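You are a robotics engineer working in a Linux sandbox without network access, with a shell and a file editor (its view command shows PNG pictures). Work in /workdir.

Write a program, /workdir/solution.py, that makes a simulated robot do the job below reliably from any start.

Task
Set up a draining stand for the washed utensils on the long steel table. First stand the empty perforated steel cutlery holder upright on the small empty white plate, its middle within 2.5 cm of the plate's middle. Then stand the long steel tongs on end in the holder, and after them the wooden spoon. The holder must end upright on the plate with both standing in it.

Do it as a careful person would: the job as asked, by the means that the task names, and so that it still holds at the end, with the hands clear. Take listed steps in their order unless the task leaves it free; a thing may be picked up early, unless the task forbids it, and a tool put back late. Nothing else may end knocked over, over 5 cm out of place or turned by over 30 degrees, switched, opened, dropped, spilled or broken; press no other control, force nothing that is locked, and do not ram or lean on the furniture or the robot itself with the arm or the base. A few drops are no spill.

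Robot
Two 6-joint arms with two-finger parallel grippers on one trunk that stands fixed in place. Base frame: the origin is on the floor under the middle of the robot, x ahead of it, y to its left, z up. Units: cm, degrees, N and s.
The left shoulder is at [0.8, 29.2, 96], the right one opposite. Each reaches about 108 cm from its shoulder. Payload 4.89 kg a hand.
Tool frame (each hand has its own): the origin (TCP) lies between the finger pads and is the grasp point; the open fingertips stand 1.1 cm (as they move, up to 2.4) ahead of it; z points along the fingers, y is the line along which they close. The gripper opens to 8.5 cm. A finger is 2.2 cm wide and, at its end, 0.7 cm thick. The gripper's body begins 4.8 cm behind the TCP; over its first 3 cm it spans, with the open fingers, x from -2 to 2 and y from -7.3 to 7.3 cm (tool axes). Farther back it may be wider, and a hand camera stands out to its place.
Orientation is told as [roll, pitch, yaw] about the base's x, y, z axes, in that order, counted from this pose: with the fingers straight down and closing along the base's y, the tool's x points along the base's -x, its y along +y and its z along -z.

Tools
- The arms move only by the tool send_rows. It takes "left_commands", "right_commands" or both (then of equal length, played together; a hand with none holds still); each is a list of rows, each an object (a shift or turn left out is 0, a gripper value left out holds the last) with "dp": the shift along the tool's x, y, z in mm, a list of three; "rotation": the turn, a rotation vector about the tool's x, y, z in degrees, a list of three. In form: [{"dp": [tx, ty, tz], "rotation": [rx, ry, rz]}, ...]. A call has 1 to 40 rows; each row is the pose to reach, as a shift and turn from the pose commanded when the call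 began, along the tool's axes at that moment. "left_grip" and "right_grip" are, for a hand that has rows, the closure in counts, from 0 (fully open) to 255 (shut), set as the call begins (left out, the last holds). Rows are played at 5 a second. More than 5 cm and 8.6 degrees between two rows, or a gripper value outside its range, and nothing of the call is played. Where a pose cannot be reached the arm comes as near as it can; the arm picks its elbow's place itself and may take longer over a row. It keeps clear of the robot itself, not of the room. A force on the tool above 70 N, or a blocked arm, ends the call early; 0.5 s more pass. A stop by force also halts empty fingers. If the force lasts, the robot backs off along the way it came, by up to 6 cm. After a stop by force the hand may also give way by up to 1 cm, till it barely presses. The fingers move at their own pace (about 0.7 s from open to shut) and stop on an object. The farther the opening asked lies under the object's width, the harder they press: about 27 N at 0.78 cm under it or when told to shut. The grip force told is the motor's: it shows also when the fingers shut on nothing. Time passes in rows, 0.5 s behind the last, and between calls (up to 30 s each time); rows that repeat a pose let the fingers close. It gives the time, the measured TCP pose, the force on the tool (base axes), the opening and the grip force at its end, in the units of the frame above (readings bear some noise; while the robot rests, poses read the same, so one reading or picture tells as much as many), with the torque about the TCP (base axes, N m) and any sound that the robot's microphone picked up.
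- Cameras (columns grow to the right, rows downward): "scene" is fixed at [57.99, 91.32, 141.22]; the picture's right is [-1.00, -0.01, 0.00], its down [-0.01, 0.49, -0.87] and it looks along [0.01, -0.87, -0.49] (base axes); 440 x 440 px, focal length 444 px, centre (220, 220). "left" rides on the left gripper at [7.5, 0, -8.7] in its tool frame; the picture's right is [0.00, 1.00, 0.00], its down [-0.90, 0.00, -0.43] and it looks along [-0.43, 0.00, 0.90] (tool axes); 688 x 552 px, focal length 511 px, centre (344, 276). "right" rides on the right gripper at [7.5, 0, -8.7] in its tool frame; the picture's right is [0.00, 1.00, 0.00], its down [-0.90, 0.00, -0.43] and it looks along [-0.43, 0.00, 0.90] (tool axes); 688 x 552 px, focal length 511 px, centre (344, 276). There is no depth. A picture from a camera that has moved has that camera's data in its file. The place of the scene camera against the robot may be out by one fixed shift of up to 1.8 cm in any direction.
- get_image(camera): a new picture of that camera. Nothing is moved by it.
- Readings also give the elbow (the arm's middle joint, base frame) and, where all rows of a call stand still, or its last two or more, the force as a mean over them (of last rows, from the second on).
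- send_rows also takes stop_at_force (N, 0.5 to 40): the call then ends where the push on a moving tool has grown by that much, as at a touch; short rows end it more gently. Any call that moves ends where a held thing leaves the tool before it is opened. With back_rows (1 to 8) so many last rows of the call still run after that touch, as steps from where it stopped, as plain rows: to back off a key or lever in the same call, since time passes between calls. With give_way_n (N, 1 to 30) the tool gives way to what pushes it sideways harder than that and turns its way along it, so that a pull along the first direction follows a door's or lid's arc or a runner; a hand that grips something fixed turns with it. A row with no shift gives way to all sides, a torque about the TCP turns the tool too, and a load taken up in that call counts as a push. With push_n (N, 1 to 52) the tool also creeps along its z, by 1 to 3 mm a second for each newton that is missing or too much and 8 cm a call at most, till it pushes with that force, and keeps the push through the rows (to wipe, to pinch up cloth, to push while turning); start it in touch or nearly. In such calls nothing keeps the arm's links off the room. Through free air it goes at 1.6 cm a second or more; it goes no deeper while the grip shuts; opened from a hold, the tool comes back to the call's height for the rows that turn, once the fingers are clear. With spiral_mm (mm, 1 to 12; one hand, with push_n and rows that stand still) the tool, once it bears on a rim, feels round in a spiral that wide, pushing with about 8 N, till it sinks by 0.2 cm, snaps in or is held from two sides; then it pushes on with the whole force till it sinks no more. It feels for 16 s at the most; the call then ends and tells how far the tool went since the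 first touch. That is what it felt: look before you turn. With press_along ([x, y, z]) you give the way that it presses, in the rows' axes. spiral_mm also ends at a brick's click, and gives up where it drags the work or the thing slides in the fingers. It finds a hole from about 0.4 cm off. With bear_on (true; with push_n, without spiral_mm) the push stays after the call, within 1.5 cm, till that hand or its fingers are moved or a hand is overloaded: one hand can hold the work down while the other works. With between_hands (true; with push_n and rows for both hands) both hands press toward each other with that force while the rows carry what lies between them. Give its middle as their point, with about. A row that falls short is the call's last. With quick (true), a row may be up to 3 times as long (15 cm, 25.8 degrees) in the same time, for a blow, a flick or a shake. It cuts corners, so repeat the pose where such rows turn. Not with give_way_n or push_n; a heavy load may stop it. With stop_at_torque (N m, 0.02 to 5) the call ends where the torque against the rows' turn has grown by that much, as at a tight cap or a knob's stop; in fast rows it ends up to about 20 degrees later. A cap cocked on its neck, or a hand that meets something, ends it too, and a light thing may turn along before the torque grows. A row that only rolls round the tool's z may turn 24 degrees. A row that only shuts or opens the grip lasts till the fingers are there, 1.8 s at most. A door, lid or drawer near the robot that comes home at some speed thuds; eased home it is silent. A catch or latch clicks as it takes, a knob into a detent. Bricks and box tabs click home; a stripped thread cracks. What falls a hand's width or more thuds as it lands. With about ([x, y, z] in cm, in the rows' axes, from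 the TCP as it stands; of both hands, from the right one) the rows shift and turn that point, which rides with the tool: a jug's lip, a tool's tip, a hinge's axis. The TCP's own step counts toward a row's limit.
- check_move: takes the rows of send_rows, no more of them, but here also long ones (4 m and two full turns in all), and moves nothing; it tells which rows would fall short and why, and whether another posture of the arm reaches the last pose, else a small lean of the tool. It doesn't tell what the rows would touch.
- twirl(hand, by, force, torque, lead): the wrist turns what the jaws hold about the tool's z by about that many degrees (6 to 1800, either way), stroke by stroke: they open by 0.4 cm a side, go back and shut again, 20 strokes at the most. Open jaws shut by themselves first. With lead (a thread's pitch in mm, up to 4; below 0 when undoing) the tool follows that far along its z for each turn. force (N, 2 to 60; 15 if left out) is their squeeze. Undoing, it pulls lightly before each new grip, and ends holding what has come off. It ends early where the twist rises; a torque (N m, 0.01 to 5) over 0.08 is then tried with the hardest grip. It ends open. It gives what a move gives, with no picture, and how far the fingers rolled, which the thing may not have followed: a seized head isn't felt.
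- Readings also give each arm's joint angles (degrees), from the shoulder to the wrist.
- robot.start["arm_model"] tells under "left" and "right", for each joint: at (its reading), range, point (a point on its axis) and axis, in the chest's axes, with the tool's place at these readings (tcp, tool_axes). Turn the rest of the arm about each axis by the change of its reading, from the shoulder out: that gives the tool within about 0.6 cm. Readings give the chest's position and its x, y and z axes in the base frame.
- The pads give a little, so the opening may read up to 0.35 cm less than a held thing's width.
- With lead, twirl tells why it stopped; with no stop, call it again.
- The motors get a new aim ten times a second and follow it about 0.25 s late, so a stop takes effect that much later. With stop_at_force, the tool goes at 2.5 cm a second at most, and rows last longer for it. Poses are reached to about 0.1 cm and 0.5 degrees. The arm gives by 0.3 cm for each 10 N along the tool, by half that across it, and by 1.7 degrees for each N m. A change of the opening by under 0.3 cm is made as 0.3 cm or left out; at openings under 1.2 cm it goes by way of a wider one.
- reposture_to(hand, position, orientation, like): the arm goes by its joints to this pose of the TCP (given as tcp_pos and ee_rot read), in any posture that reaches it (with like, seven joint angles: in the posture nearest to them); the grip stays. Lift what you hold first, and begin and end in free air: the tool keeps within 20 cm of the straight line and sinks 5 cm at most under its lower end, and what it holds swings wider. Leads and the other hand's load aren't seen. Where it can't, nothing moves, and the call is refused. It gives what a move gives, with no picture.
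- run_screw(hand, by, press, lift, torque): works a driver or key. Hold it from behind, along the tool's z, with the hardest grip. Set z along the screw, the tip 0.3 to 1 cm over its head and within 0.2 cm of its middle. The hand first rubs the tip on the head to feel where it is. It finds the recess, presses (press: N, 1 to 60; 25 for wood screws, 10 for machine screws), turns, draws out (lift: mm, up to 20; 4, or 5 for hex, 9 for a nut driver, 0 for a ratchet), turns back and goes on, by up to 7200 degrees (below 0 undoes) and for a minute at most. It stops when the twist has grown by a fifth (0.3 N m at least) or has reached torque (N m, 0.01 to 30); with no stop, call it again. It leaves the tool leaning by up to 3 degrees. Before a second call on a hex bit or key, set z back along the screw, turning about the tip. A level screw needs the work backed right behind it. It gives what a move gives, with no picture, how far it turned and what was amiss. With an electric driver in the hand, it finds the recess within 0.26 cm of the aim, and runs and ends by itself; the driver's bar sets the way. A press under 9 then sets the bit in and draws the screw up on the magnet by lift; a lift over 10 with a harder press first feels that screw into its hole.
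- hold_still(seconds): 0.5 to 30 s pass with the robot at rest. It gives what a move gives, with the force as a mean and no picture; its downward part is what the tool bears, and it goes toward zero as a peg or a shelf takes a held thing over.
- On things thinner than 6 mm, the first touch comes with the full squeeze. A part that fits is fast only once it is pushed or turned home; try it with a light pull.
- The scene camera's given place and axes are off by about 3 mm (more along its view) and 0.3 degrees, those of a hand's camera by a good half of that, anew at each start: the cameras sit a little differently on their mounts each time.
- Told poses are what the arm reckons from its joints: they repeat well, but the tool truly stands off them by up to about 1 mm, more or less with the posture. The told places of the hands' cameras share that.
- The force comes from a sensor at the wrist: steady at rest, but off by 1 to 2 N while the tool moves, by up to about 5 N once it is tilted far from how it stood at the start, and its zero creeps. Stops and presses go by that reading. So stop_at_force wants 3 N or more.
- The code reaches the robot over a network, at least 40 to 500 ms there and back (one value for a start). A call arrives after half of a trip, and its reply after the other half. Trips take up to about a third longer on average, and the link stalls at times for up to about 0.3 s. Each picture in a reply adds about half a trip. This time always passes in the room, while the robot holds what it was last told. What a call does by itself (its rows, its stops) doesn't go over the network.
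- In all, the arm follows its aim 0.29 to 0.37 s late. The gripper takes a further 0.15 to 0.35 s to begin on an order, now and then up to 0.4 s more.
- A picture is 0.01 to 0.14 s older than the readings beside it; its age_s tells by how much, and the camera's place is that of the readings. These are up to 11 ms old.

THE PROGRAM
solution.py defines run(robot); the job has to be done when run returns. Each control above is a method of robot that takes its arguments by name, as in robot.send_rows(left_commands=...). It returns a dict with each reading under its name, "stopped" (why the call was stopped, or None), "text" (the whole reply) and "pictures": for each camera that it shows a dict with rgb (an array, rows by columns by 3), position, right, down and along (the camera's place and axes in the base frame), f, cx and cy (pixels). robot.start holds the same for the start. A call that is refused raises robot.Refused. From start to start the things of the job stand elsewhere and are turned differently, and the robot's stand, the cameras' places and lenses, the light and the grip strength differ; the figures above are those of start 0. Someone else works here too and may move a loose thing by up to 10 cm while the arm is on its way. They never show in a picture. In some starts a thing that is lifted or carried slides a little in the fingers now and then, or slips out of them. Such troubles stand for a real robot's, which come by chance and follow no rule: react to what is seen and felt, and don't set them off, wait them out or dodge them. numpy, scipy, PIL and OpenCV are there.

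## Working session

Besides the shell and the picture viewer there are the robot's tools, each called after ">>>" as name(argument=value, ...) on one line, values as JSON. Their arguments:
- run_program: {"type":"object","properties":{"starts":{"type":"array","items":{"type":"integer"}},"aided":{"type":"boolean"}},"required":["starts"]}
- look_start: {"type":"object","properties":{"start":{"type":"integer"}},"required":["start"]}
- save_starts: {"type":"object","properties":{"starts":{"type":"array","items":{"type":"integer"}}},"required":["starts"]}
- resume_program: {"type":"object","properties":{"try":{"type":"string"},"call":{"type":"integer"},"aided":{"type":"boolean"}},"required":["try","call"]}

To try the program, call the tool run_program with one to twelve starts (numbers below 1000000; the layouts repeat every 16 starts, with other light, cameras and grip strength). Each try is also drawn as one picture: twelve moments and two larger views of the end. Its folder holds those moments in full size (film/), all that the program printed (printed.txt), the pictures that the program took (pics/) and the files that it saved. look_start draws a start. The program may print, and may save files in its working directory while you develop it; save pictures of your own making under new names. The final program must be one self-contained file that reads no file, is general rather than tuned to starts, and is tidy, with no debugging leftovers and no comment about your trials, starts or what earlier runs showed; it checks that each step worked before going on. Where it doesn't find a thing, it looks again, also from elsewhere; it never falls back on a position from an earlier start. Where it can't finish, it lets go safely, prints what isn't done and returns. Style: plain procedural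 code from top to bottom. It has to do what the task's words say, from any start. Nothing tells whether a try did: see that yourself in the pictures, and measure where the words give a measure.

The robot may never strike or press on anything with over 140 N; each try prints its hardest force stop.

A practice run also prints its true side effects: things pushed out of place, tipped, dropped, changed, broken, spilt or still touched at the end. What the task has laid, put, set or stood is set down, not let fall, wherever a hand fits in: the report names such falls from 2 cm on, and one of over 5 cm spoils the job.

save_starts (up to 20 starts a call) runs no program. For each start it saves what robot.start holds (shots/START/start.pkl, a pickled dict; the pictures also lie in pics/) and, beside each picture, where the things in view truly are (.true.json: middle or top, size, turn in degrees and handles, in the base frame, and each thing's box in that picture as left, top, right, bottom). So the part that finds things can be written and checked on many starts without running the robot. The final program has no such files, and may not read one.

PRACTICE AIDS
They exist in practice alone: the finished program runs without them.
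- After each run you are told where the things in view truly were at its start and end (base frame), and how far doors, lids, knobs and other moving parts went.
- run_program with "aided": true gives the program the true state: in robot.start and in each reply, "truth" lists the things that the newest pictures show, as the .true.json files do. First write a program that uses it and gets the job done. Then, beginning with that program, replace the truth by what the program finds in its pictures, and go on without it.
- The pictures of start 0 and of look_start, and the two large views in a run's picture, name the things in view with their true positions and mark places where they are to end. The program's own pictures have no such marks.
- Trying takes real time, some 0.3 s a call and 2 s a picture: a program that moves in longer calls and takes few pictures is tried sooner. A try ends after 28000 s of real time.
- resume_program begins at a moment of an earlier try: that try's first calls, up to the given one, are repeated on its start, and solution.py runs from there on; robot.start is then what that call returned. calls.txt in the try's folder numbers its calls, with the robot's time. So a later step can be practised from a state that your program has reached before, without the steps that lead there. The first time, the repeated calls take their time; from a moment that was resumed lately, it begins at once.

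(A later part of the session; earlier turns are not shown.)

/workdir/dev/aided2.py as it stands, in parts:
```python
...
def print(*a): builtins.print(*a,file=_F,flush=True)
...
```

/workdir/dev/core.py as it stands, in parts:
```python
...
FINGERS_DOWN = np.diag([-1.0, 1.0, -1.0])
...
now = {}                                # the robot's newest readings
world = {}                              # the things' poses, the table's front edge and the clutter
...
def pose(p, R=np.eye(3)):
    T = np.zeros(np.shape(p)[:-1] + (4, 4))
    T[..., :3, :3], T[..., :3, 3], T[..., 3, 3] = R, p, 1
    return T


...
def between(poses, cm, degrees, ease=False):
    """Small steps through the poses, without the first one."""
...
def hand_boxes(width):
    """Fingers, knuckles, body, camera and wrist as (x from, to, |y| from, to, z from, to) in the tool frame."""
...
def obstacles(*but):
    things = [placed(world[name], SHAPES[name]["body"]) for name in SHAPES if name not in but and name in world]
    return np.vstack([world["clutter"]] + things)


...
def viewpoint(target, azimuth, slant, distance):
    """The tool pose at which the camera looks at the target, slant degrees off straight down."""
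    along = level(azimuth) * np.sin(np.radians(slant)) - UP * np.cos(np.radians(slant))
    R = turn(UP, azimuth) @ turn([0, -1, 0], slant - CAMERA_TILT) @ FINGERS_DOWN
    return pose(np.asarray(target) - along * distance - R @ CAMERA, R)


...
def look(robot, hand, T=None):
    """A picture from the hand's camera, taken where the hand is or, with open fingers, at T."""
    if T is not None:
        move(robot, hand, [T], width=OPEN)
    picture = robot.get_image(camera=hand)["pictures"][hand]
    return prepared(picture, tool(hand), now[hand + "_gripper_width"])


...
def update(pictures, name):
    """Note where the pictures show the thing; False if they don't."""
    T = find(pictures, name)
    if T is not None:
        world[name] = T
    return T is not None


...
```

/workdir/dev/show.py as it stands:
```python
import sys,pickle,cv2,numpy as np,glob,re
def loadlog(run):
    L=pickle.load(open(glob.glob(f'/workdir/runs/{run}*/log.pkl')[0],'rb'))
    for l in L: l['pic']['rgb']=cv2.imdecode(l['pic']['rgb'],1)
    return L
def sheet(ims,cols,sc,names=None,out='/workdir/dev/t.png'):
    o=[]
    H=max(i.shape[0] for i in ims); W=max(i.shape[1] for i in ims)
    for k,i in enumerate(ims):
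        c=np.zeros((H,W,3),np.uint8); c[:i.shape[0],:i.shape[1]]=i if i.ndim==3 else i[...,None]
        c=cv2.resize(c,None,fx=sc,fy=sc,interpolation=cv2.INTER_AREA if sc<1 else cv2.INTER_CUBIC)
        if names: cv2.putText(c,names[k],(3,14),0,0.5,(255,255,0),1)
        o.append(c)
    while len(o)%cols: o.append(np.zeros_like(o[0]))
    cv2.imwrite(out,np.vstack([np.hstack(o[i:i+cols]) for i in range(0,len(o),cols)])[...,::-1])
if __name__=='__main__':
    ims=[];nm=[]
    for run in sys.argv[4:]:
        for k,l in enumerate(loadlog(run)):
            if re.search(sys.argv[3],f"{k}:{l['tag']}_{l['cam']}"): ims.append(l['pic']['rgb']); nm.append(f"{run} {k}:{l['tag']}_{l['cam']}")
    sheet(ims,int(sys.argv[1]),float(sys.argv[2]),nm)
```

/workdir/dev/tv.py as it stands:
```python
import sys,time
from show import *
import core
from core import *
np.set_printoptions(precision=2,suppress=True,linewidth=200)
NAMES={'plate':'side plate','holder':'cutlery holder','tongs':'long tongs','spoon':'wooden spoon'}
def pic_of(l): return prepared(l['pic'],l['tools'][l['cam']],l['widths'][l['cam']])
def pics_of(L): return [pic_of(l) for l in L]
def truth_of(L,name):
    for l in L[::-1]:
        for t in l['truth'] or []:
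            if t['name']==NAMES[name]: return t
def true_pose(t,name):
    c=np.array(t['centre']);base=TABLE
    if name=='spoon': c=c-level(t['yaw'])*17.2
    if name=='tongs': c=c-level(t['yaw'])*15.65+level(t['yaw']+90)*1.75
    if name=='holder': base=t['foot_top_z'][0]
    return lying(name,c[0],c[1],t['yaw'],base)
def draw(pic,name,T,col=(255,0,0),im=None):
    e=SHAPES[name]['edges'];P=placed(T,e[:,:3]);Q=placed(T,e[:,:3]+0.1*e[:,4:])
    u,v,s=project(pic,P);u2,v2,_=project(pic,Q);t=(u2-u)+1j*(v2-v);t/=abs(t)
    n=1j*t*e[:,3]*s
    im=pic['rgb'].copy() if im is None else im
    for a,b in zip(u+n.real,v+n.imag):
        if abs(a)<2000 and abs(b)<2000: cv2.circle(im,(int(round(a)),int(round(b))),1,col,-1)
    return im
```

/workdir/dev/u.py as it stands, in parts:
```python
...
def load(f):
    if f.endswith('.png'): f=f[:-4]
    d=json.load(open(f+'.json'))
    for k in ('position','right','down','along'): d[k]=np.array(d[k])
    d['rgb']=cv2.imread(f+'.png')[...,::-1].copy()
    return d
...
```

```bash
cd /workdir; grep -v "^  pic" runs/012_start32/out.txt | cut -c1-210 | sed -n '20,175p'
```

```text
  survey[] -> [] cpu 14.7
t=39.5 r [66.27, -19.22, 122.05] [-0.1, -14.7, 65.0] w 8.51 F [0.0, -0.2, 0.4]    
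  reachable['left'] -> True cpu 0.0
t=42.0 l [83.44, 21.41, 119.02] [-4.7, -24.4, -16.8] w 4.52 F [0.2, -0.2, -0.1]    
t=43.5 l [83.5, 21.5, 112.07] [-4.8, -25.0, -16.8] w 4.52 F [1.2, 0.2, -0.3]    
  fit['holder'] -> [<[82.17 16.15 98.3 ] x[1. 0. 0.]>,[0.62]] cpu 0.0 ([82.0, 16.2, 91.8], 72.0, 0, [85.0, 98.5])
t=45.3 l [83.49, 21.4, 102.09] [-4.2, -25.1, -16.5] w 4.52 F [0.9, 0.0, 0.2]    
  fit['holder'] -> [<[81.94 16.38 98.3 ] x[1. 0. 0.]>,[0.51]] cpu 0.0 ([82.0, 16.2, 91.8], 72.0, 0, [85.0, 98.5])
t=48.7 l [83.44, 21.43, 97.07] [-4.8, -24.9, -16.8] w 4.52 F [0.6, 0.0, 0.3] {'stop_at_force': 4}   
  fit['holder'] -> [<[82.42 15.85 98.3 ] x[1. 0. 0.]>,[0.37]] cpu 0.0 ([82.0, 16.2, 91.8], 72.0, 0, [85.0, 98.5])
  reach_down['left', 'holder'] -> True cpu 0.2 ([82.0, 16.2, 91.8], 72.0, 0, [85.0, 98.5])
t=51.5 l [83.44, 21.45, 97.04] [-4.5, -24.9, -16.9] w 0.87 F [0.6, 0.4, 0.2]    
t=53.6 l [83.4, 21.47, 100.55] [-4.6, -24.9, -16.8] w 0.87 F [0.8, -0.1, -1.7]    
t=57.7 l [78.23, -0.49, 100.84] [-4.6, -25.1, -32.0] w 0.87 F [1.1, -0.2, -1.8]    
t=59.6 r [57.76, -12.21, 122.04] [-0.1, -14.6, 35.1] w 8.51 F [0.8, 0.5, 0.3]    
t=61.6 r [66.38, -19.33, 121.94] [0.2, -14.5, 65.2] w 8.51 F [0.2, 0.5, 0.2]    
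  fit['plate'] -> [<[75.32 -5.23 86.75] x[1. 0. 0.]>,[0.46 0.46]] cpu 0.1 ([75.6, -5.1, 85.9], 14.0, 0, [85.0, 86.8])
  fit['holder'] -> [<[ 75.62  -4.71 102.3 ] x[ 0.9  -0.44  0.02]>,[0.47 0.46]] cpu 0.2 ([75.7, -4.7, 95.6], 56.0, 1, [88.8, 102.5])
t=63.6 l [78.42, -1.37, 100.57] [-4.3, -23.9, -40.1] w 0.87 F [0.8, 0.4, -2.0]    
t=65.5 r [57.75, -12.53, 121.99] [0.2, -14.5, 34.8] w 8.51 F [0.7, 0.3, 0.0]    
t=67.5 r [66.34, -19.58, 121.99] [-0.1, -14.6, 65.1] w 8.51 F [0.2, 0.6, 0.4]    
  fit['plate'] -> [<[75.32 -5.26 86.75] x[1. 0. 0.]>,[0.41 0.44]] cpu 0.1 ([75.6, -5.1, 85.9], 14.0, 0, [85.0, 86.8])
  fit['holder'] -> [<[ 75.43  -5.16 101.98] x[ 0.83 -0.56 -0.04]>,[0.48 0.43]] cpu 0.2 ([75.2, -5.1, 95.4], 48.0, 1, [88.4, 102.3])
t=74.1 l [78.46, -1.37, 97.77] [-4.4, -24.0, -40.1] w 0.87 F [0.5, 0.2, 0.5] {'stop_at_force': 4}  STOP stopped in row 27 (left hand): the force on the tool changed by as muc 
  carry_holder['left'] -> None cpu 1.0
t=76.5 l [78.46, -1.37, 97.77] [-4.4, -24.0, -40.1] w 3.55 F [0.7, 0.0, 0.4]    
t=78.2 l [78.45, -1.36, 101.79] [-4.4, -24.0, -40.1] w 3.55 F [0.6, 0.4, -0.2]    
t=80.3 l [78.48, -1.46, 120.91] [-4.4, -23.9, -40.1] w 3.55 F [0.1, 0.2, -0.6]    
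t=83.2 l [58.12, 19.49, 128.7] [0.3, -29.5, -55.4] w 8.47 F [0.8, -0.2, -0.3]    
t=85.0 r [58.02, -29.94, 128.57] [-0.1, -29.6, 55.0] w 8.51 F [1.0, 0.4, 0.4]    
  fit['plate'] -> [<[75.49 -4.87 86.75] x[1. 0. 0.]>,[0.44 0.32]] cpu 0.1 ([75.6, -5.1, 85.9], 14.0, 0, [85.0, 86.8])
  fit['holder'] -> [<[75.47 -4.93 98.3 ] x[1. 0. 0.]>,[0.35 0.35]] cpu 0.1 ([75.2, -5.0, 92.5], 47.0, 0, [85.7, 99.2])
  fit['holder'] -> [<[75.18 -4.86 99.  ] x[1. 0. 0.]>,[0.49 0.49]] cpu 0.1 ([75.2, -5.0, 92.5], 47.0, 0, [85.7, 99.2])
  inspect[] -> [] cpu 0.7
t=87.2 l [57.92, 27.31, 133.81] [-0.4, -36.6, -61.5] w 8.47 F [0.8, 0.3, -0.2]    
t=90.3 r [60.36, -37.79, 123.93] [0.1, -5.5, 0.1] w 8.51 F [0.1, 0.6, 0.3]    
t=92.0 r [66.67, -47.8, 126.4] [0.2, 4.6, 0.2] w 8.51 F [0.3, -0.1, -0.3]    
  fit['tongs'] -> [<[ 67.73 -26.75  85.8 ] x[ 0.21 -0.98  0.  ]>,[0.49 0.59]] cpu 0.2 ([69.4, -42.7, 86.3], -77.0, 0, [85.0, 87.6])
  locate['right', 'tongs'] -> True cpu 1.3
  reachable['right'] -> True cpu 0.0
  plan_pick['right', 'tongs'] -> [<[ 69.2  -45.9   87.63] x[-0.09  0.94  0.34]>,2.40,<[17.37  0.35  8.43] x[-0.93  0.12 -0.34]>,[<[ 69.2  -45.9   90.03] x[-0.09  0.94  0.34]>,<[ 67.49 -42.75  90.33] x[-0.02  0.
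t=97.8 r [70.11, -56.14, 115.96] [0.1, 19.7, -84.7] w 2.39 F [0.2, 0.4, 0.3]    
t=100.1 r [69.67, -50.99, 101.67] [0.2, 20.3, -84.6] w 2.39 F [0.8, -0.3, 0.4]    
  fit['tongs'] -> [<[ 67.75 -26.38  85.8 ] x[ 0.23 -0.97  0.  ]>,[0.66]] cpu 0.1 ([69.4, -42.7, 86.3], -77.0, 0, [85.0, 87.6])
t=102.0 r [69.61, -47.64, 92.36] [-0.1, 19.8, -84.7] w 2.39 F [0.9, 0.0, 0.7]    
  fit['tongs'] -> [<[ 71.79 -24.55  85.8 ] x[ 0.15 -0.99  0.  ]>,[0.44]] cpu 0.1 ([72.2, -37.2, 86.3], -84.0, 0, [85.0, 87.6])
  reach_down['right', 'tongs'] -> False cpu 0.2 ([72.2, -37.2, 86.3], -84.0, 0, [85.0, 87.6])
t=104.0 r [69.61, -47.66, 92.35] [-0.1, 19.8, -84.7] w 2.39 F [0.8, 0.0, 0.3]    
t=105.7 r [69.81, -49.0, 96.07] [0.0, 19.8, -84.7] w 2.39 F [0.6, -0.1, -0.2]    
t=108.1 r [70.58, -57.89, 120.53] [-0.1, 19.8, -84.7] w 2.39 F [0.4, -0.1, 0.2]    
t=109.0 l [57.93, 27.28, 133.8] [0.0, -36.9, -61.7] w 8.47 F [0.4, 0.2, -0.5]    
t=113.1 r [60.28, -37.83, 123.93] [-0.1, -5.7, 0.1] w 8.51 F [0.2, -0.3, 0.3]    
t=114.9 r [66.68, -47.86, 126.37] [0.0, 4.4, 0.2] w 8.51 F [-0.1, -0.1, 0.1]    
  fit['tongs'] -> [<[ 73.06 -20.04  85.8 ] x[ 0.08 -1.    0.  ]>,[0.58 0.5 ]] cpu 0.2 ([72.8, -36.0, 86.3], -85.0, 0, [85.0, 87.6])
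  locate['right', 'tongs'] -> True cpu 1.2
  reachable['right'] -> True cpu 0.0
  plan_pick['right', 'tongs'] -> [<[ 70.93 -40.91  88.03] x[-0.1   0.94  0.31]>,1.70,<[18.79  0.29  9.59] x[-0.93  0.12 -0.34]>,[<[ 70.93 -40.91  90.43] x[-0.1   0.94  0.31]>,<[ 67.64 -44.03  90.93] x[0.   0.94
t=121.1 r [58.98, -50.74, 113.86] [25.2, 18.1, -83.9] w 1.63 F [0.7, 0.1, 0.6]    
t=123.4 r [65.01, -45.73, 100.86] [25.2, 18.5, -83.7] w 1.63 F [0.1, 0.0, 1.1]    
  fit['tongs'] -> [<[ 73.23 -19.97  85.8 ] x[ 0.09 -1.    0.  ]>,[0.55]] cpu 0.1 ([72.8, -36.0, 86.3], -85.0, 0, [85.0, 87.6])
t=125.2 r [69.14, -42.53, 92.39] [25.6, 18.3, -83.6] w 1.63 F [0.5, -0.1, 0.6]    
  fit['tongs'] -> [<[ 73.11 -20.12  85.8 ] x[ 0.1 -1.   0. ]>,[0.51]] cpu 0.1 ([72.8, -36.0, 86.3], -85.0, 0, [85.0, 87.6])
t=128.3 r [70.83, -41.34, 88.84] [25.3, 17.8, -83.7] w 1.63 F [0.5, 0.2, 0.7] {'stop_at_force': 5}   
t=132.7 r [71.11, -40.94, 87.96] [25.2, 18.3, -84.2] w 1.63 F [0.9, -0.1, 2.0] {'stop_at_force': 4}  STOP stopped in row 19 (right hand): the force on the tool changed by as mu 
t=133.6 r [71.12, -40.93, 88.18] [25.2, 18.3, -84.2] w 1.63 F [0.6, 0.3, 0.6]    
  fit['tongs'] -> [<[ 73.3 -19.8  85.8] x[ 0.08 -1.    0.  ]>,[0.5]] cpu 0.0 ([72.8, -36.0, 86.3], -85.0, 0, [85.0, 87.6])
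  reach_down['right', 'tongs'] -> True cpu 0.2 ([72.8, -36.0, 86.3], -85.0, 0, [85.0, 87.6])
t=136.3 r [71.12, -40.94, 88.2] [25.2, 18.4, -84.2] w 0.25 F [0.7, -0.2, 0.9]    
t=140.6 r [67.67, -44.01, 90.84] [0.1, 20.2, -89.9] w 0.25 F [0.6, 0.3, -1.1]    
t=141.4 r [67.66, -44.02, 90.96] [0.0, 20.0, -90.3] w 0.25 F [0.8, 0.2, -1.1]    
t=142.3 r [67.65, -44.09, 90.97] [0.0, 20.1, -90.3] w 0.25 F [0.9, 0.9, -1.1] {'stop_at_force': 5}   
t=147.8 r [67.62, -44.02, 88.45] [0.2, 19.7, -90.1] w 0.25 F [0.5, -0.3, 1.3] {'stop_at_force': 4}  STOP stopped in row 24 (right hand): the force on the tool changed by as mu 
t=150.0 r [67.62, -44.01, 88.45] [0.2, 19.7, -90.1] w 1.67 F [1.0, -0.1, 0.5]    
t=151.7 r [67.62, -44.03, 92.5] [0.2, 19.7, -90.1] w 1.67 F [0.5, -0.1, -0.4]    
t=154.4 r [67.68, -44.0, 120.96] [0.2, 19.7, -90.1] w 1.67 F [0.6, 0.2, 0.0]    
  lay_back['right'] -> None cpu 0.1
t=155.3 l [57.92, 27.27, 133.79] [-0.1, -36.9, -61.7] w 8.47 F [0.5, -0.3, -0.4]    
t=159.6 r [60.32, -31.51, 123.97] [0.2, -5.5, 0.1] w 8.51 F [0.5, -0.4, 0.0]    
t=161.3 r [66.65, -41.58, 126.52] [-0.1, 4.3, 0.1] w 8.51 F [-0.3, 0.2, -0.5]    
  fit['tongs'] -> [<[ 67.83 -22.8   85.8 ] x[ 0.12 -0.99  0.  ]>,[0.48 0.53]] cpu 0.2 ([68.0, -39.1, 86.3], -83.0, 0, [85.0, 87.6])
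  locate['right', 'tongs'] -> True cpu 1.4
  reachable['right'] -> True cpu 0.0
  plan_pick['right', 'tongs'] -> [<[ 67.46 -42.01  87.63] x[0.   0.94 0.34]>,2.40,<[17.37  0.35  8.43] x[-0.93  0.12 -0.34]>,[<[ 67.46 -42.01  90.03] x[0.   0.94 0.34]>,<[ 67.46 -42.01  90.33] x[0.   0.94 0.34]
t=167.3 r [67.41, -52.21, 115.8] [-0.2, 20.0, -90.2] w 2.39 F [1.1, 0.1, 0.9]    
t=169.6 r [67.4, -47.16, 101.72] [-0.1, 20.0, -90.2] w 2.39 F [1.0, -0.1, 0.5]    
  fit['tongs'] -> [<[ 68.01 -23.14  85.8 ] x[ 0.13 -0.99  0.  ]>,[0.66]] cpu 0.1 ([68.0, -39.1, 86.3], -83.0, 0, [85.0, 87.6])
t=171.7 r [67.78, -43.68, 92.31] [-0.2, 20.0, -90.2] w 2.39 F [0.5, -0.2, 0.3]    
  fit['tongs'] -> [<[ 68.1  -23.84  85.8 ] x[ 0.12 -0.99  0.  ]>,[0.58]] cpu 0.1 ([68.0, -39.1, 86.3], -83.0, 0, [85.0, 87.6])
t=174.2 r [67.79, -42.76, 89.63] [-0.1, 20.0, -90.2] w 2.39 F [0.8, 0.2, 0.3] {'stop_at_force': 5}  STOP stopped in row 9 (right hand): the force on the tool changed by as muc 
t=175.1 r [67.81, -42.77, 89.78] [-0.1, 20.0, -90.2] w 2.39 F [1.1, 0.0, 0.2]    
  fit['tongs'] -> [<[ 68.1  -23.04  85.8 ] x[ 0.12 -0.99  0.  ]>,[0.55]] cpu 0.1 ([68.1, -39.0, 86.3], -83.0, 0, [85.0, 87.6])
  reach_down['right', 'tongs'] -> False cpu 0.3 ([68.1, -39.0, 86.3], -83.0, 0, [85.0, 87.6])
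t=177.2 r [67.8, -42.76, 89.79] [-0.2, 20.0, -90.2] w 2.39 F [1.1, 0.2, 0.4]    
t=178.8 r [67.79, -44.18, 93.59] [-0.1, 20.0, -90.2] w 2.39 F [0.3, 0.5, 0.3]    
t=181.3 r [67.66, -53.01, 117.96] [0.0, 19.9, -89.7] w 2.39 F [0.6, 0.2, -0.1]    
t=182.2 l [57.92, 27.27, 133.79] [-0.1, -36.9, -61.7] w 8.47 F [0.6, -0.1, -0.2]    
t=186.5 r [60.37, -34.15, 123.98] [0.1, -5.8, 0.0] w 8.51 F [0.2, -0.4, -0.3]    
t=188.3 r [66.56, -44.2, 126.44] [0.3, 4.4, 0.1] w 8.51 F [0.0, 0.5, 0.1]    
  fit['tongs'] -> [<[ 67.92 -23.03  85.8 ] x[ 0.12 -0.99  0.  ]>,[0.46 0.57]] cpu 0.2 ([68.1, -39.0, 86.3], -83.0, 0, [85.0, 87.6])
  locate['right', 'tongs'] -> True cpu 1.4
  reachable['right'] -> True cpu 0.0
  plan_pick['right', 'tongs'] -> [<[ 67.56 -42.24  87.63] x[0.   0.94 0.34]>,2.40,<[17.37  0.35  8.43] x[-0.93  0.12 -0.34]>,[<[ 67.56 -42.24  90.03] x[0.   0.94 0.34]>,<[ 67.56 -42.24  90.33] x[0.   0.94 0.34]
t=194.4 r [67.57, -52.59, 115.86] [0.0, 19.6, -90.0] w 2.36 F [0.5, 0.0, 0.4]    
t=196.7 r [67.56, -47.32, 101.63] [-0.1, 20.2, -90.3] w 2.36 F [0.3, 0.3, 0.6]    
  fit['tongs'] -> [<[ 68.21 -22.69  85.8 ] x[ 0.12 -0.99  0.  ]>,[0.66]] cpu 0.1 ([68.1, -39.0, 86.3], -83.0, 0, [85.0, 87.6])
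t=198.5 r [67.77, -43.99, 92.39] [-0.1, 20.1, -90.3] w 2.36 F [0.7, -0.1, 0.4]    
  fit['tongs'] -> [<[ 68.21 -23.48  85.8 ] x[ 0.12 -0.99  0.  ]>,[0.61]] cpu 0.1 ([68.1, -39.0, 86.3], -83.0, 0, [85.0, 87.6])
t=201.6 r [67.77, -42.59, 88.62] [0.1, 19.7, -89.8] w 2.39 F [-0.3, 0.1, 1.7] {'stop_at_force': 5}   
t=205.6 r [67.83, -42.25, 87.66] [0.2, 20.2, -89.8] w 2.39 F [0.5, 0.1, 1.0] {'stop_at_force': 4}  STOP stopped in row 17 (right hand): the force on the tool changed by as mu 
t=206.5 r [67.84, -42.23, 87.86] [0.3, 20.2, -89.8] w 2.39 F [0.5, 0.5, 0.2]    
  fit['tongs'] -> [<[ 69.06 -23.24  85.8 ] x[ 0.09 -1.    0.  ]>,[0.48]] cpu 0.1 ([68.5, -38.5, 86.3], -84.0, 0, [85.0, 87.6])
  reach_down['right', 'tongs'] -> True cpu 0.3 ([68.5, -38.5, 86.3], -84.0, 0, [85.0, 87.6])
t=209.1 r [67.83, -42.24, 87.85] [0.3, 20.2, -89.7] w 0.25 F [0.4, -0.1, 0.1]    
t=211.0 r [67.64, -42.18, 90.31] [-0.2, 19.6, -90.0] w 0.25 F [1.0, 0.0, -1.9]    
t=216.5 r [67.58, -42.41, 120.98] [-0.3, 20.6, -90.6] w 0.25 F [0.7, 0.2, -1.2]    
  reachable['right'] -> True cpu 0.0
  plan_stand['right', 'tongs'] -> [0.00,[77.01 -4.33 86.  ],[76.14 -4.58 99.  ],[78.64 -3.85 99.  ],16.23] cpu 0.0
t=225.1 r [73.3, -8.16, 123.59] [23.1, -73.0, -5.2] w 0.25 F [1.2, 0.3, 0.1]    
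  fit['holder'] -> [<[75.26 -4.95 99.  ] x[1. 0. 0.]>,[0.5]] cpu 0.1 ([75.2, -5.0, 92.5], 47.0, 0, [85.7, 99.2])
  fit['tongs'] -> [<[ 82.88  -2.13 105.93] x[-0.42 -0.14  0.9 ]>,[0.46]] cpu 0.2 ([76.0, -6.5, 120.2], -166.0, 117, [105.5, 134.8])
  reachable['right'] -> True cpu 0.0
  plan_stand['right', 'tongs'] -> [0.00,[77.01 -4.33 86.  ],[76.14 -4.58 99.  ],[78.64 -3.85 99.  ],16.23] cpu 0.0
t=227.6 r [73.32, -8.25, 125.42] [9.1, -51.1, 3.6] w 0.25 F [0.6, 0.3, -0.5]    
  fit['holder'] -> [<[75.24 -4.96 99.  ] x[1. 0. 0.]>,[0.5]] cpu 0.1 ([75.2, -5.0, 92.5], 47.0, 0, [85.7, 99.2])
  fit['tongs'] -> [<[ 76.17  -5.22 105.23] x[-0.08 -0.    1.  ]>,[0.38]] cpu 0.2 ([74.6, -7.1, 121.1], 172.0, 94, [105.2, 137.0])
t=229.5 r [73.61, -8.13, 123.07] [10.4, -50.5, 8.2] w 0.25 F [0.8, -0.4, 0.6]    
t=238.2 r [78.62, -6.63, 107.87] [8.0, -39.4, 9.9] w 0.25 F [0.0, 0.3, 0.2] {'stop_at_force': 4}   
t=243.3 r [78.55, -6.67, 106.47] [8.1, -39.6, 9.8] w 0.25 F [0.5, 0.4, 1.2] {'stop_at_force': 3}  STOP stopped in row 23 (right hand): the force on the tool changed by as mu 
t=245.6 r [78.64, -6.58, 106.48] [7.9, -38.9, 9.9] w 1.41 F [0.3, 0.2, 1.3]    
t=249.5 r [75.66, -7.81, 110.29] [7.9, -38.9, 9.9] w 1.41 F [1.0, 0.3, 0.4]    
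t=251.9 r [67.93, -11.02, 132.36] [7.9, -38.9, 9.9] w 1.41 F [0.5, 0.1, 0.9]    
  put_in['right', 'tongs'] -> True cpu 0.8 ([79.2, -5.4, 101.9], 23.0, 80, [86.1, 117.7])
t=253.4 l [58.2, 19.77, 128.61] [0.0, -29.7, -55.0] w 8.47 F [0.7, -0.1, 0.6]    
t=255.8 r [58.17, -29.48, 128.5] [-0.1, -29.8, 55.1] w 8.47 F [0.8, 0.1, 0.8]    
  fit['plate'] -> [<[75.46 -4.91 86.75] x[1. 0. 0.]>,[0.45 0.33]] cpu 0.2 ([75.6, -5.1, 85.9], 14.0, 0, [85.0, 86.8])
  fit['holder'] -> [<[75.35 -4.85 98.3 ] x[1. 0. 0.]>,[0.25 0.33]] cpu 0.2 ([75.2, -5.0, 92.5], 47.0, 0, [85.7, 99.2])
  fit['holder'] -> [<[75.13 -4.96 99.  ] x[1. 0. 0.]>,[0.43 0.45]] cpu 0.2 ([75.2, -5.0, 92.5], 47.0, 0, [85.7, 99.2])
  fit['tongs'] -> [<[76.78 -4.38 85.94] x[0.15 0.06 0.99]>,[0.46 0.56]] cpu 1.1 ([79.2, -5.4, 101.9], 23.0, 80, [86.1, 117.7])
  fit['tongs'] -> [<[76.74 -4.37 85.96] x[0.15 0.06 0.99]>,[0.46 0.57]] cpu 0.4 ([79.2, -5.4, 101.9], 23.0, 80, [86.1, 117.7])
  stands_in_holder['tongs'] -> True cpu 1.5 ([79.2, -5.4, 101.9], 23.0, 80, [86.1, 117.7])
  inspect[] -> [tongs] cpu 2.4
t=259.6 r [54.56, -35.17, 133.84] [0.1, -36.8, 55.6] w 8.47 F [0.7, 0.1, 0.6]    
t=262.6 l [60.29, 35.29, 123.91] [0.0, -5.4, -0.1] w 8.47 F [-0.1, -0.5, -0.3]    
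t=264.6 l [66.71, 25.25, 126.44] [0.0, 4.1, 0.0] w 8.47 F [-0.3, 0.8, 0.0]    
  fit['spoon'] -> [<[70.92 48.13 85.8 ] x[-0. -1.  0.]>,[0.65 0.7 ]] cpu 0.2 ([71.0, 30.8, 85.8], -90.0, 0, [85.0, 86.6])
  locate['left', 'spoon'] -> True cpu 1.1
  reachable['left'] -> True cpu 0.0
  plan_pick['left', 'spoon'] -> [<[70.88 27.96 87.63] x[0.   0.94 0.34]>,3.60,<[18.27 -0.    8.76] x[-0.94  0.   -0.34]>,[<[70.88 27.96 90.03] x[0.   0.94 0.34]>,<[71.38 27.96 90.33] x[0.   0.94 0.34]>,<[ 71.38
t=270.4 l [70.8, 17.72, 115.79] [-0.2, 20.0, -90.1] w 3.65 F [0.0, -0.4, -0.4]    
t=272.7 l [70.91, 22.91, 101.75] [-0.2, 19.9, -90.1] w 3.65 F [-0.4, -0.2, 0.2]    
  fit['spoon'] -> [<[71.13 48.06 85.8 ] x[-0. -1.  0.]>,[0.72]] cpu 0.1 ([71.0, 30.8, 85.8], -90.0, 0, [85.0, 86.6])
t=274.6 l [71.09, 26.29, 92.3] [0.0, 20.4, -90.0] w 3.65 F [-0.5, -0.6, -0.5]    
  fit['spoon'] -> [<[71.08 48.27 85.8 ] x[-0. -1.  0.]>,[0.69]] cpu 0.1 ([71.0, 30.8, 85.8], -90.0, 0, [85.0, 86.6])
t=277.4 l [71.07, 27.58, 88.63] [0.2, 19.7, -90.4] w 3.65 F [-0.4, -0.4, 0.3] {'stop_at_force': 5}   
t=282.1 l [71.11, 27.99, 87.49] [0.0, 20.0, -90.0] w 3.65 F [-0.6, -0.5, -0.1] {'stop_at_force': 4}  STOP stopped in row 21 (left hand): the force on the tool changed by as muc 
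t=283.0 l [71.11, 27.99, 87.71] [0.0, 20.0, -90.0] w 3.65 F [0.3, -0.4, -0.6]    
```

View /workdir/runs/012_start32/film.png

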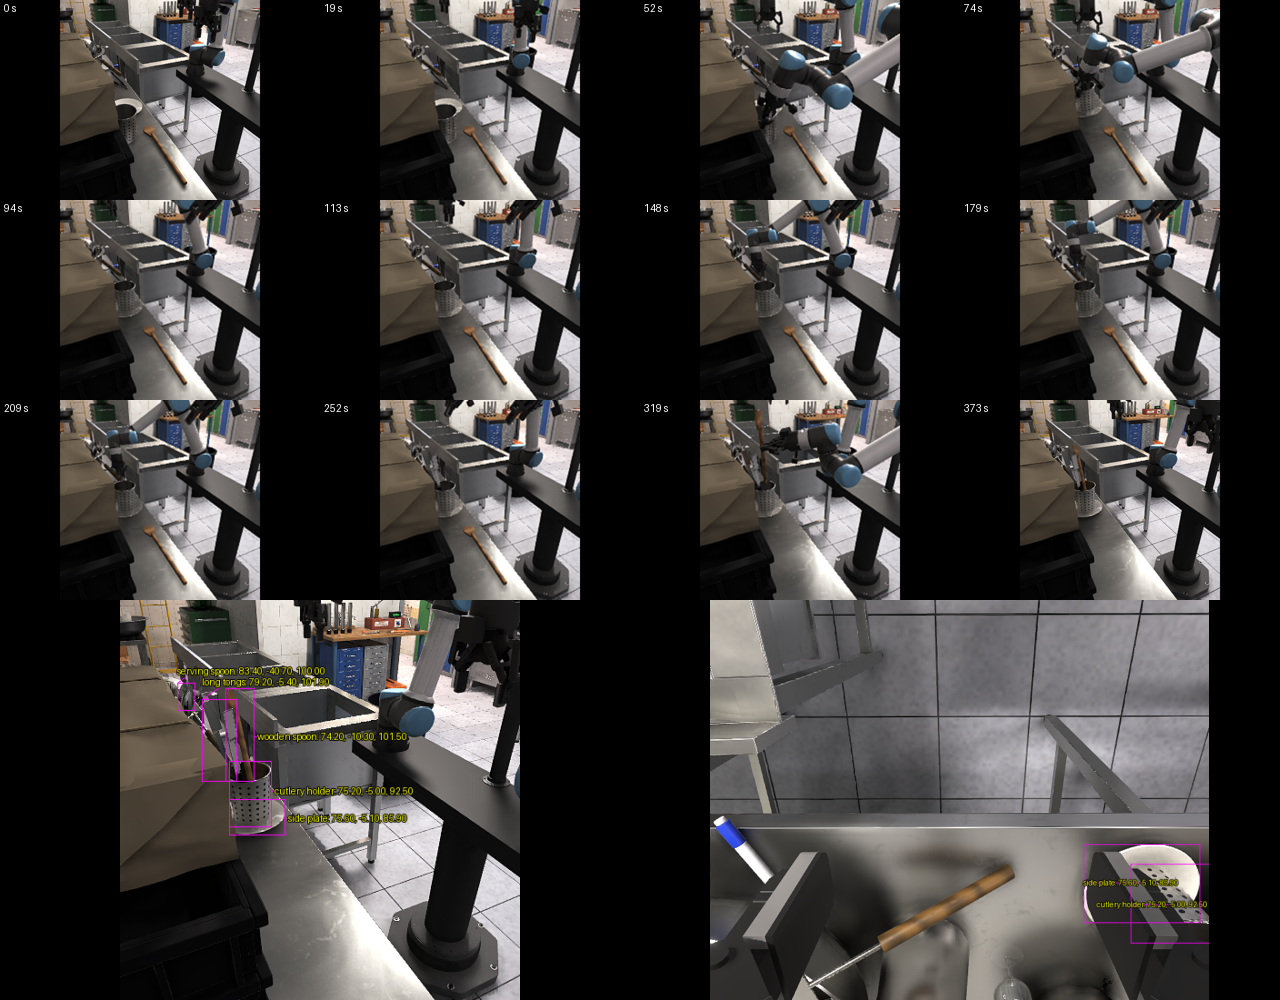

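```bash
cd /workdir/dev; grep -v "^  pic" ../runs/012_start32/out.txt | cut -c1-210 | sed -n '176,260p'; python3 show.py 5 0.4 '(locate|reach_down)_right' 012
```

```text
  fit['spoon'] -> [<[71.04 48.9  85.8 ] x[ 0. -1.  0.]>,[0.66]] cpu 0.0 ([71.0, 30.8, 85.8], -90.0, 0, [85.0, 86.6])
  reach_down['left', 'spoon'] -> True cpu 0.3 ([71.0, 30.8, 85.8], -90.0, 0, [85.0, 86.6])
t=285.4 l [71.11, 27.99, 87.72] [0.0, 20.0, -90.0] w 1.6 F [0.6, -0.7, -0.4]    
t=287.5 l [71.32, 28.0, 90.26] [0.0, 20.0, -90.0] w 1.6 F [-0.3, -0.6, -0.5]    
t=292.9 l [71.37, 27.89, 121.06] [0.0, 20.0, -90.0] w 1.6 F [0.3, -0.3, -1.0]    
  reachable['left'] -> True cpu 0.0
  plan_stand['left', 'spoon'] -> [0.60,[73.29 -7.2  86.  ],[74.29 -3.48 99.  ],[74.93 -1.07 99.  ],-34.19] cpu 1.2
t=301.9 l [74.28, 4.21, 123.95] [-47.3, -68.6, 10.7] w 1.6 F [1.6, -0.5, -0.1]    
  fit['holder'] -> [<[75.15 -4.65 99.  ] x[1. 0. 0.]>,[0.48]] cpu 0.1 ([75.2, -5.0, 92.5], 47.0, 0, [85.7, 99.2])
  fit['spoon'] -> [<[ 74.23  -2.04 106.03] x[0.08 0.28 0.96]>,[0.56]] cpu 0.1 ([75.7, 2.5, 121.5], 74.0, 95, [104.2, 138.8])
t=303.9 l [74.58, 3.79, 120.82] [-48.2, -70.0, 8.6] w 1.6 F [1.6, -0.6, 0.1]    
t=312.6 l [74.02, 1.81, 104.22] [-68.0, -64.6, 27.6] w 1.6 F [1.0, -1.2, -0.2] {'stop_at_force': 4}   
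t=314.3 l [73.97, 1.84, 104.13] [-68.2, -64.6, 27.9] w 1.6 F [1.3, -1.1, 0.5] {'stop_at_force': 3}  STOP stopped in row 6 (left hand): the force on the tool changed by as much 
  fit['spoon'] -> [<[74.04 -7.42 87.68] x[0.08 0.45 0.89]>,[0.46]] cpu 0.1 ([75.3, -0.3, 102.0], 76.0, 99, [85.2, 118.7])
t=319.0 l [74.58, 3.77, 120.87] [-46.5, -69.8, 7.1] w 1.6 F [1.5, -0.3, -0.9]    
  reachable['left'] -> True cpu 0.0
  plan_stand['left', 'spoon'] -> [0.60,[73.93 -2.32 86.  ],[73.93 -6.17 99.  ],[73.93 -8.67 99.  ],-34.19] cpu 1.0
t=322.9 l [72.48, -11.74, 123.16] [23.9, -54.4, -60.8] w 1.6 F [1.8, -0.8, -0.1]    
  fit['holder'] -> [<[75.1  -5.06 99.  ] x[1. 0. 0.]>,[0.45]] cpu 0.1 ([75.2, -5.0, 92.5], 47.0, 0, [85.7, 99.2])
  fit['spoon'] -> [<[ 73.27  -6.37 103.41] x[ 0.03 -0.31  0.95]>,[0.53]] cpu 0.2 ([73.9, -11.9, 120.2], -86.0, 77, [103.1, 137.2])
t=324.6 l [72.36, -12.2, 122.75] [26.9, -57.5, -60.2] w 1.6 F [1.2, -0.6, -0.2]    
t=334.1 l [72.37, -10.38, 106.25] [35.3, -49.0, -64.9] w 1.6 F [1.9, -1.2, 0.0] {'stop_at_force': 4}   
t=339.3 l [72.33, -10.52, 104.71] [35.4, -49.0, -65.0] w 1.6 F [2.1, -1.2, 0.9] {'stop_at_force': 3}  STOP stopped in row 23 (left hand): the force on the tool changed by as muc 
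t=341.4 l [72.34, -10.52, 104.72] [35.4, -49.0, -65.0] w 2.79 F [1.6, -0.8, 0.7]    
t=345.3 l [68.38, -8.87, 107.35] [35.4, -49.0, -65.0] w 2.79 F [1.9, -0.8, -0.4]    
t=347.8 l [58.18, -4.88, 126.36] [35.4, -49.0, -65.0] w 2.79 F [1.7, -0.9, 0.3]    
  put_in['left', 'spoon'] -> True cpu 3.0 ([74.2, -10.3, 101.5], -90.0, 74, [85.2, 117.7])
t=350.2 l [58.21, 19.78, 128.63] [0.1, -29.7, -55.4] w 8.47 F [0.6, -0.5, 0.5]    
t=351.6 r [58.18, -29.57, 128.56] [0.2, -29.6, 54.7] w 8.47 F [0.7, -0.5, 1.2]    
  fit['plate'] -> [<[75.48 -4.9  86.75] x[1. 0. 0.]>,[0.44 0.36]] cpu 0.2 ([75.6, -5.1, 85.9], 14.0, 0, [85.0, 86.8])
  fit['holder'] -> [<[75.34 -4.92 98.3 ] x[1. 0. 0.]>,[0.22 0.26]] cpu 0.2 ([75.2, -5.0, 92.5], 47.0, 0, [85.7, 99.2])
  fit['tongs'] -> [<[76.67 -4.32 86.01] x[0.16 0.06 0.99]>,[0.47 0.55]] cpu 1.1 ([79.2, -5.4, 101.9], 23.0, 80, [86.1, 117.7])
  fit['tongs'] -> [<[76.7  -4.39 86.01] x[0.16 0.06 0.99]>,[0.47 0.56]] cpu 0.4 ([79.2, -5.4, 101.9], 23.0, 80, [86.1, 117.7])
  stands_in_holder['tongs'] -> True cpu 1.5 ([79.2, -5.4, 101.9], 23.0, 80, [86.1, 117.7])
  fit['spoon'] -> [<[73.95 -1.64 86.28] x[ 0.01 -0.49  0.87]>,[0.67 0.49]] cpu 0.6 ([74.2, -10.3, 101.5], -90.0, 74, [85.2, 117.7])
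  fit['spoon'] -> [<[73.92 -1.62 86.29] x[ 0.01 -0.49  0.87]>,[0.67 0.49]] cpu 0.3 ([74.2, -10.3, 101.5], -90.0, 74, [85.2, 117.7])
  stands_in_holder['spoon'] -> True cpu 0.9 ([74.2, -10.3, 101.5], -90.0, 74, [85.2, 117.7])
t=356.6 l [46.07, 12.12, 122.99] [-0.2, -39.8, -29.5] w 8.47 F [0.9, -0.6, 0.6]    
t=358.6 r [46.02, -21.98, 122.97] [0.0, -39.5, 30.1] w 8.47 F [1.2, 0.1, 0.8]    
  fit['plate'] -> [<[75.25 -4.94 86.75] x[1. 0. 0.]>,[0.48 0.46]] cpu 0.2 ([75.6, -5.1, 85.9], 14.0, 0, [85.0, 86.8])
  fit['holder'] -> [<[76.09 -4.91 98.3 ] x[1. 0. 0.]>,[0.28 0.24]] cpu 0.2 ([75.2, -5.0, 92.5], 47.0, 0, [85.7, 99.2])
t=361.9 l [68.71, 19.43, 133.32] [0.0, -19.4, -75.2] w 8.47 F [0.0, 0.1, 0.2]    
t=364.7 r [68.66, -29.48, 133.53] [0.0, -19.5, 75.2] w 8.47 F [0.4, 0.0, 0.2]    
  fit['plate'] -> [<[75.67 -4.92 86.75] x[1. 0. 0.]>,[0.4  0.33]] cpu 0.2 ([75.6, -5.1, 85.9], 14.0, 0, [85.0, 86.8])
  fit['holder'] -> [<[75.39 -4.92 98.3 ] x[1. 0. 0.]>,[0.26 0.32]] cpu 0.2 ([75.2, -5.0, 92.5], 47.0, 0, [85.7, 99.2])
  fit['holder'] -> [<[75.28 -4.74 99.  ] x[1. 0. 0.]>,[0.34 0.36]] cpu 0.2 ([75.2, -5.0, 92.5], 47.0, 0, [85.7, 99.2])
  inspect[] -> [tongs,spoon] cpu 4.6
t=369.3 l [44.06, 34.0, 125.0] [-0.1, 0.3, -0.1] w 8.47 F [0.3, -0.3, -0.6]    
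t=373.0 r [43.96, -33.86, 124.92] [0.0, -0.1, -0.1] w 8.47 F [0.6, 0.1, 0.7]    
END [('plate', ([75.6, -5.1, 85.9], 14.0, 0, [85.0, 86.8])), ('holder', ([75.2, -5.0, 92.5], 47.0, 0, [85.7, 99.2])), ('tongs', ([79.2, -5.4, 101.9], 23.0, 80, [86.1, 117.7])), ('spoon', ([74.2, -10.3, 101.5], 
```

View /workdir/dev/t.png

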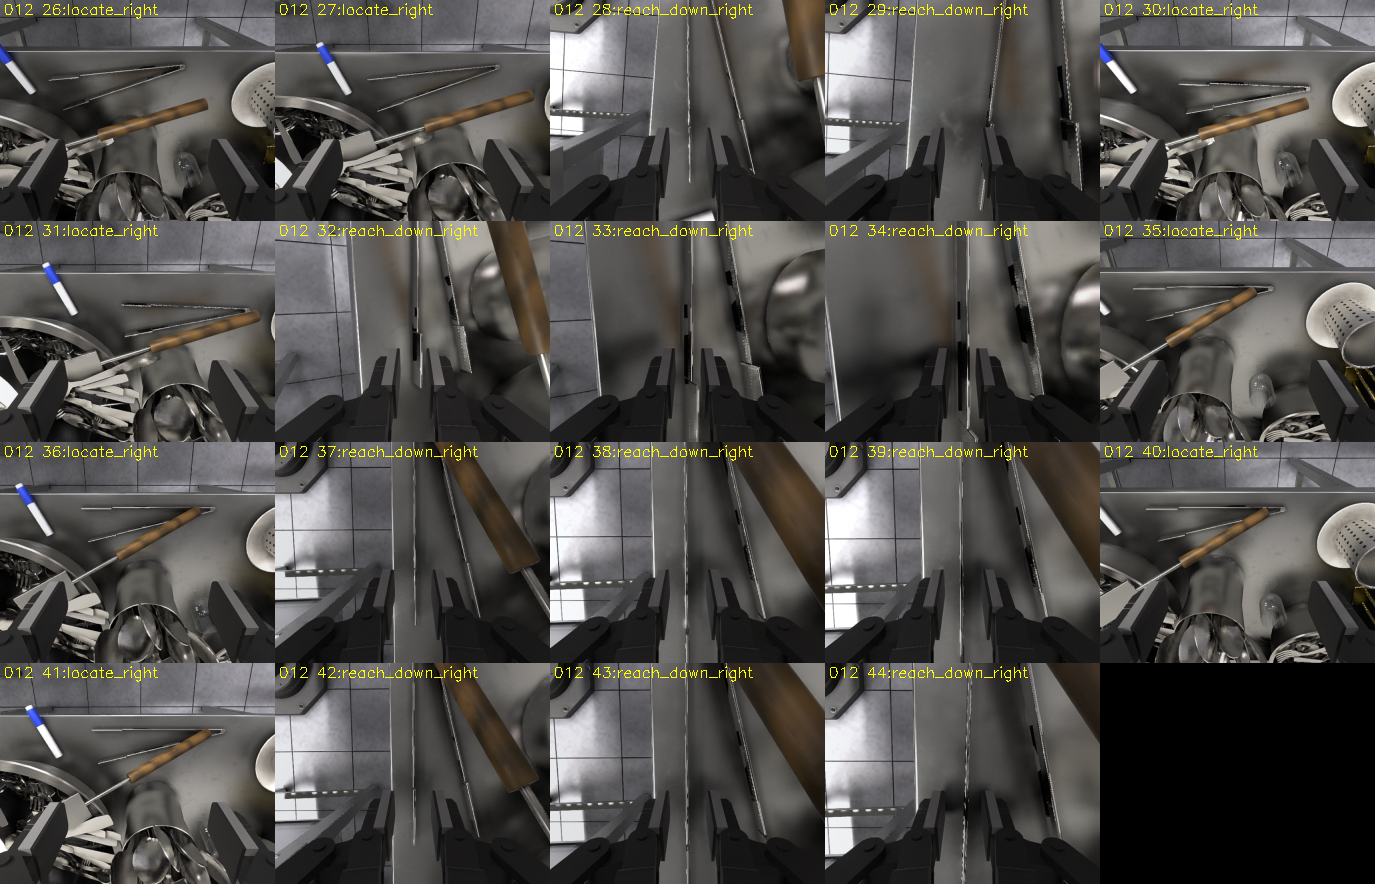

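```bash
cd /workdir/dev; awk '{print}' ../runs/012_start32/calls.txt | sed -n '70,100p' | cut -c1-140
cat > diag.py <<'E'

def run(robot):
    now.update(robot.start)
    from PIL import Image
    for k,(t,az,sl,d) in enumerate((([73,-38,97],-80,75,38),([73,-38,97],-60,50,45))):
        p=look(robot,"left",viewpoint(t,az,sl,d))
        Image.fromarray(p["rgb"]).save(f"d{k}.png")
    print(now["right_tcp_pos"])
E
cat core.py diag.py > ../solution.py
cat > t5.py <<'E'
from tv import *
import pickle,glob
W=pickle.load(open(glob.glob(f'../runs/012*/world.pkl')[0],'rb'))
L=loadlog('012');world.update(L[32]['world']);world['clutter']=W['clutter']
def near(T,width,points):
    b=hand_boxes(width);p=(points-T[:3,3])@T[:3,:3];q=p.copy();q[:,1]=abs(q[:,1]);q=q[:,None]
    d=np.linalg.norm(np.maximum(np.maximum(b[:,0::2]-q,q-b[:,1::2]),0),axis=-1)
    i,j=np.unravel_index(d.argmin(),d.shape);return '%.2f box %d'%(d[i,j],j),points[i],p[i]
P=obstacles('tongs')
def TT(p,e): return pose(p,Rotation.from_euler('xyz',e,degrees=True).as_matrix()@FINGERS_DOWN)
w=[TT([65.01,-45.73,100.86],[25.2,18.5,-83.7]),TT([71.11,-40.94,87.96],[25.2,18.3,-84.2]),TT([71.11,-40.94,90.43],[25.2,18.3,-84.2]),TT([67.67,-44.01,90.84],[0.1,20.2,-89.9]),TT([67.62,-44.02,88.45],[0.1,20.2,-89.9]),TT([67.62,-44.02,100],[0.1,20.2,-89.9])]
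for T in between(w,1.5,6): print(T[:3,3],*near(T,1.7,P))
E
python3 t5.py
```

```text
70 100.2 s get_image
71 102.0 s send_rows
72 102.0 s get_image
73 104.0 s send_rows
74 105.7 s send_rows
75 108.1 s send_rows
76 109.0 s send_rows
77 113.1 s send_rows
78 113.2 s get_image
79 114.9 s send_rows
80 114.9 s get_image
81 116.8 s check_move
82 121.1 s send_rows
83 123.4 s send_rows
84 123.5 s get_image
85 125.2 s send_rows
86 125.3 s get_image
87 128.3 s send_rows
88 132.7 s send_rows
89 133.6 s send_rows
90 133.7 s get_image
91 136.3 s send_rows
92 140.6 s send_rows
93 141.4 s send_rows
94 142.3 s send_rows
95 147.8 s send_rows
96 150.0 s send_rows
97 151.7 s send_rows
98 154.4 s send_rows
99 155.3 s send_rows
100 159.6 s send_rows
[ 65.56 -45.29  99.69] 6.70 box 0 [ 74.72 -42.37  99.6 ] [1.79 8.23 4.63]
[ 66.12 -44.86  98.51] 5.99 box 1 [ 74.72 -42.37  99.6 ] [1.81 8.21 3.26]
[ 66.67 -44.42  97.34] 4.99 box 1 [ 74.72 -42.37  99.6 ] [1.84 8.19 1.9 ]
[ 67.23 -43.99  96.17] 4.19 box 1 [ 74.72 -42.37  99.6 ] [1.86 8.17 0.53]
[ 67.78 -43.55  95.  ] 3.75 box 1 [ 74.72 -42.37  99.6 ] [ 1.88  8.15 -0.84]
[ 68.34 -43.12  93.82] 3.13 box 2 [ 74.72 -42.37  99.6 ] [ 1.9   8.14 -2.2 ]
[ 68.89 -42.68  92.65] 2.12 box 2 [ 74.72 -42.37  99.6 ] [ 1.91  8.12 -3.57]
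[ 69.45 -42.25  91.48] 1.71 box 2 [ 74.72 -42.37  99.6 ] [ 1.93  8.1  -4.94]
[ 70.   -41.81  90.31] 1.69 box 2 [ 74.72 -42.37  99.6 ] [ 1.94  8.09 -6.31]
[ 70.56 -41.38  89.13] 1.68 box 2 [ 74.72 -42.37  99.6 ] [ 1.95  8.07 -7.67]
[ 71.11 -40.94  87.96] 1.67 box 2 [ 74.72 -42.37  99.6 ] [ 1.96  8.06 -9.04]
[ 71.11 -40.94  89.19] 1.17 box 2 [ 74.72 -42.37  99.6 ] [ 1.57  7.56 -7.98]
[ 71.11 -40.94  90.43] 0.67 box 2 [ 74.72 -42.37  99.6 ] [ 1.19  7.06 -6.92]
[ 70.25 -41.71  90.53] 0.66 box 2 [ 74.72 -42.37  99.6 ] [ 2.    7.06 -6.99]
[ 69.39 -42.47  90.64] 1.04 box 2 [ 74.97 -42.42  99.18] [ 2.63  7.23 -6.71]
[ 68.53 -43.24  90.74] 1.53 box 2 [ 75.31 -42.82  98.79] [ 2.96  7.58 -6.68]
[ 67.67 -44.01  90.84] 2.04 box 2 [ 75.91 -44.02  99.11] [ 2.83  8.26 -7.76]
[ 67.65 -44.02  89.65] 2.26 box 2 [ 75.91 -44.02  99.11] [ 3.25  8.28 -8.88]
[ 67.62 -44.02  88.45] 2.57 box 2 [ 75.91 -44.02  99.11] [  3.67   8.31 -10.  ]
[ 67.62 -44.02  89.89] 2.24 box 2 [ 75.91 -44.02  99.11] [ 3.17  8.31 -8.64]
[ 67.62 -44.02  91.34] 2.02 box 2 [ 75.65 -43.23  98.39] [ 3.16  8.04 -6.34]
[ 67.62 -44.02  92.78] 1.76 box 2 [ 75.31 -42.82  98.79] [ 3.19  7.7  -5.22]
[ 67.62 -44.02  94.22] 1.60 box 2 [ 74.72 -42.37  99.6 ] [ 3.4   7.11 -4.47]
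[ 67.62 -44.02  95.67] 2.04 box 2 [ 74.72 -42.37  99.6 ] [ 2.9   7.11 -3.11]
[ 67.62 -44.02  97.11] 2.68 box 1 [ 74.72 -42.37  99.6 ] [ 2.4   7.1  -1.76]
[ 67.62 -44.02  98.56] 2.83 box 1 [ 74.72 -42.37  99.6 ] [ 1.9  7.1 -0.4]
[ 67.62 -44.02 100.  ] 3.54 box 1 [ 74.72 -42.37  99.6 ] [1.4  7.1  0.95]
```

>>> resume_program(try="012_start32", call=91)

```text
start 32: the program ran to its end; ended at 143 s after 4 calls; force stops 0; side effects: long tongs is still touched; picture: runs/013_start32/film.png
truly, at the start (base frame, cm): cutlery holder middle [82.0, 16.2, 91.8], turned 72.0 degrees; side plate middle [75.6, -5.1, 85.9], turned 14.0 degrees; long tongs middle [69.4, -42.7, 86.3], turned -77.0 degrees; wooden spoon middle [71.0, 30.8, 85.8], turned -90.0 degrees
truly, at the end (base frame, cm): cutlery holder middle [75.2, -5.0, 92.5], turned 47.0 degrees; side plate middle [75.6, -5.1, 85.9], turned 14.0 degrees; long tongs middle [72.6, -36.0, 86.4], turned -86.0 degrees; wooden spoon middle [71.0, 30.8, 85.8], turned -90.0 degrees; tongs arm middle [76.9, -38.1, 88.0], turned to -0.0 degrees (shut 0.0, open 14.0); griddle turner middle [77.2, -44.5, 99.4], turned -74.0 degrees; tall steel pot middle [89.1, -39.9, 95.0], turned -90.0 degrees; serving spoon middle [83.4, -40.7, 100.0], turned 119.0 degrees; serving spoon middle [85.0, -37.2, 99.3], turned 136.0 degrees; serving spoon middle [85.8, -43.4, 99.7], turned 92.0 degrees; table fork middle [83.9, -58.8, 94.9], turned -105.0 degrees; table spoon middle [77.5, -63.0, 93.7], turned -82.0 degrees; serving spoon middle [88.5, -45.7, 100.0], turned -65.0 degrees; serving spoon middle [88.7, -34.9, 100.4], turned 99.0 degrees; table spoon middle [86.5, -56.4, 98.3], turned -96.0 degrees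; marker pen middle [68.6, -66.8, 85.9], turned -156.0 degrees
truly, parts that move: tongs arm turns from 0 (shut) to 14 (open) degrees: -0 at the start, -0 to -0 on the way, -0 at the end
[71.1, -40.94, 88.22]
```

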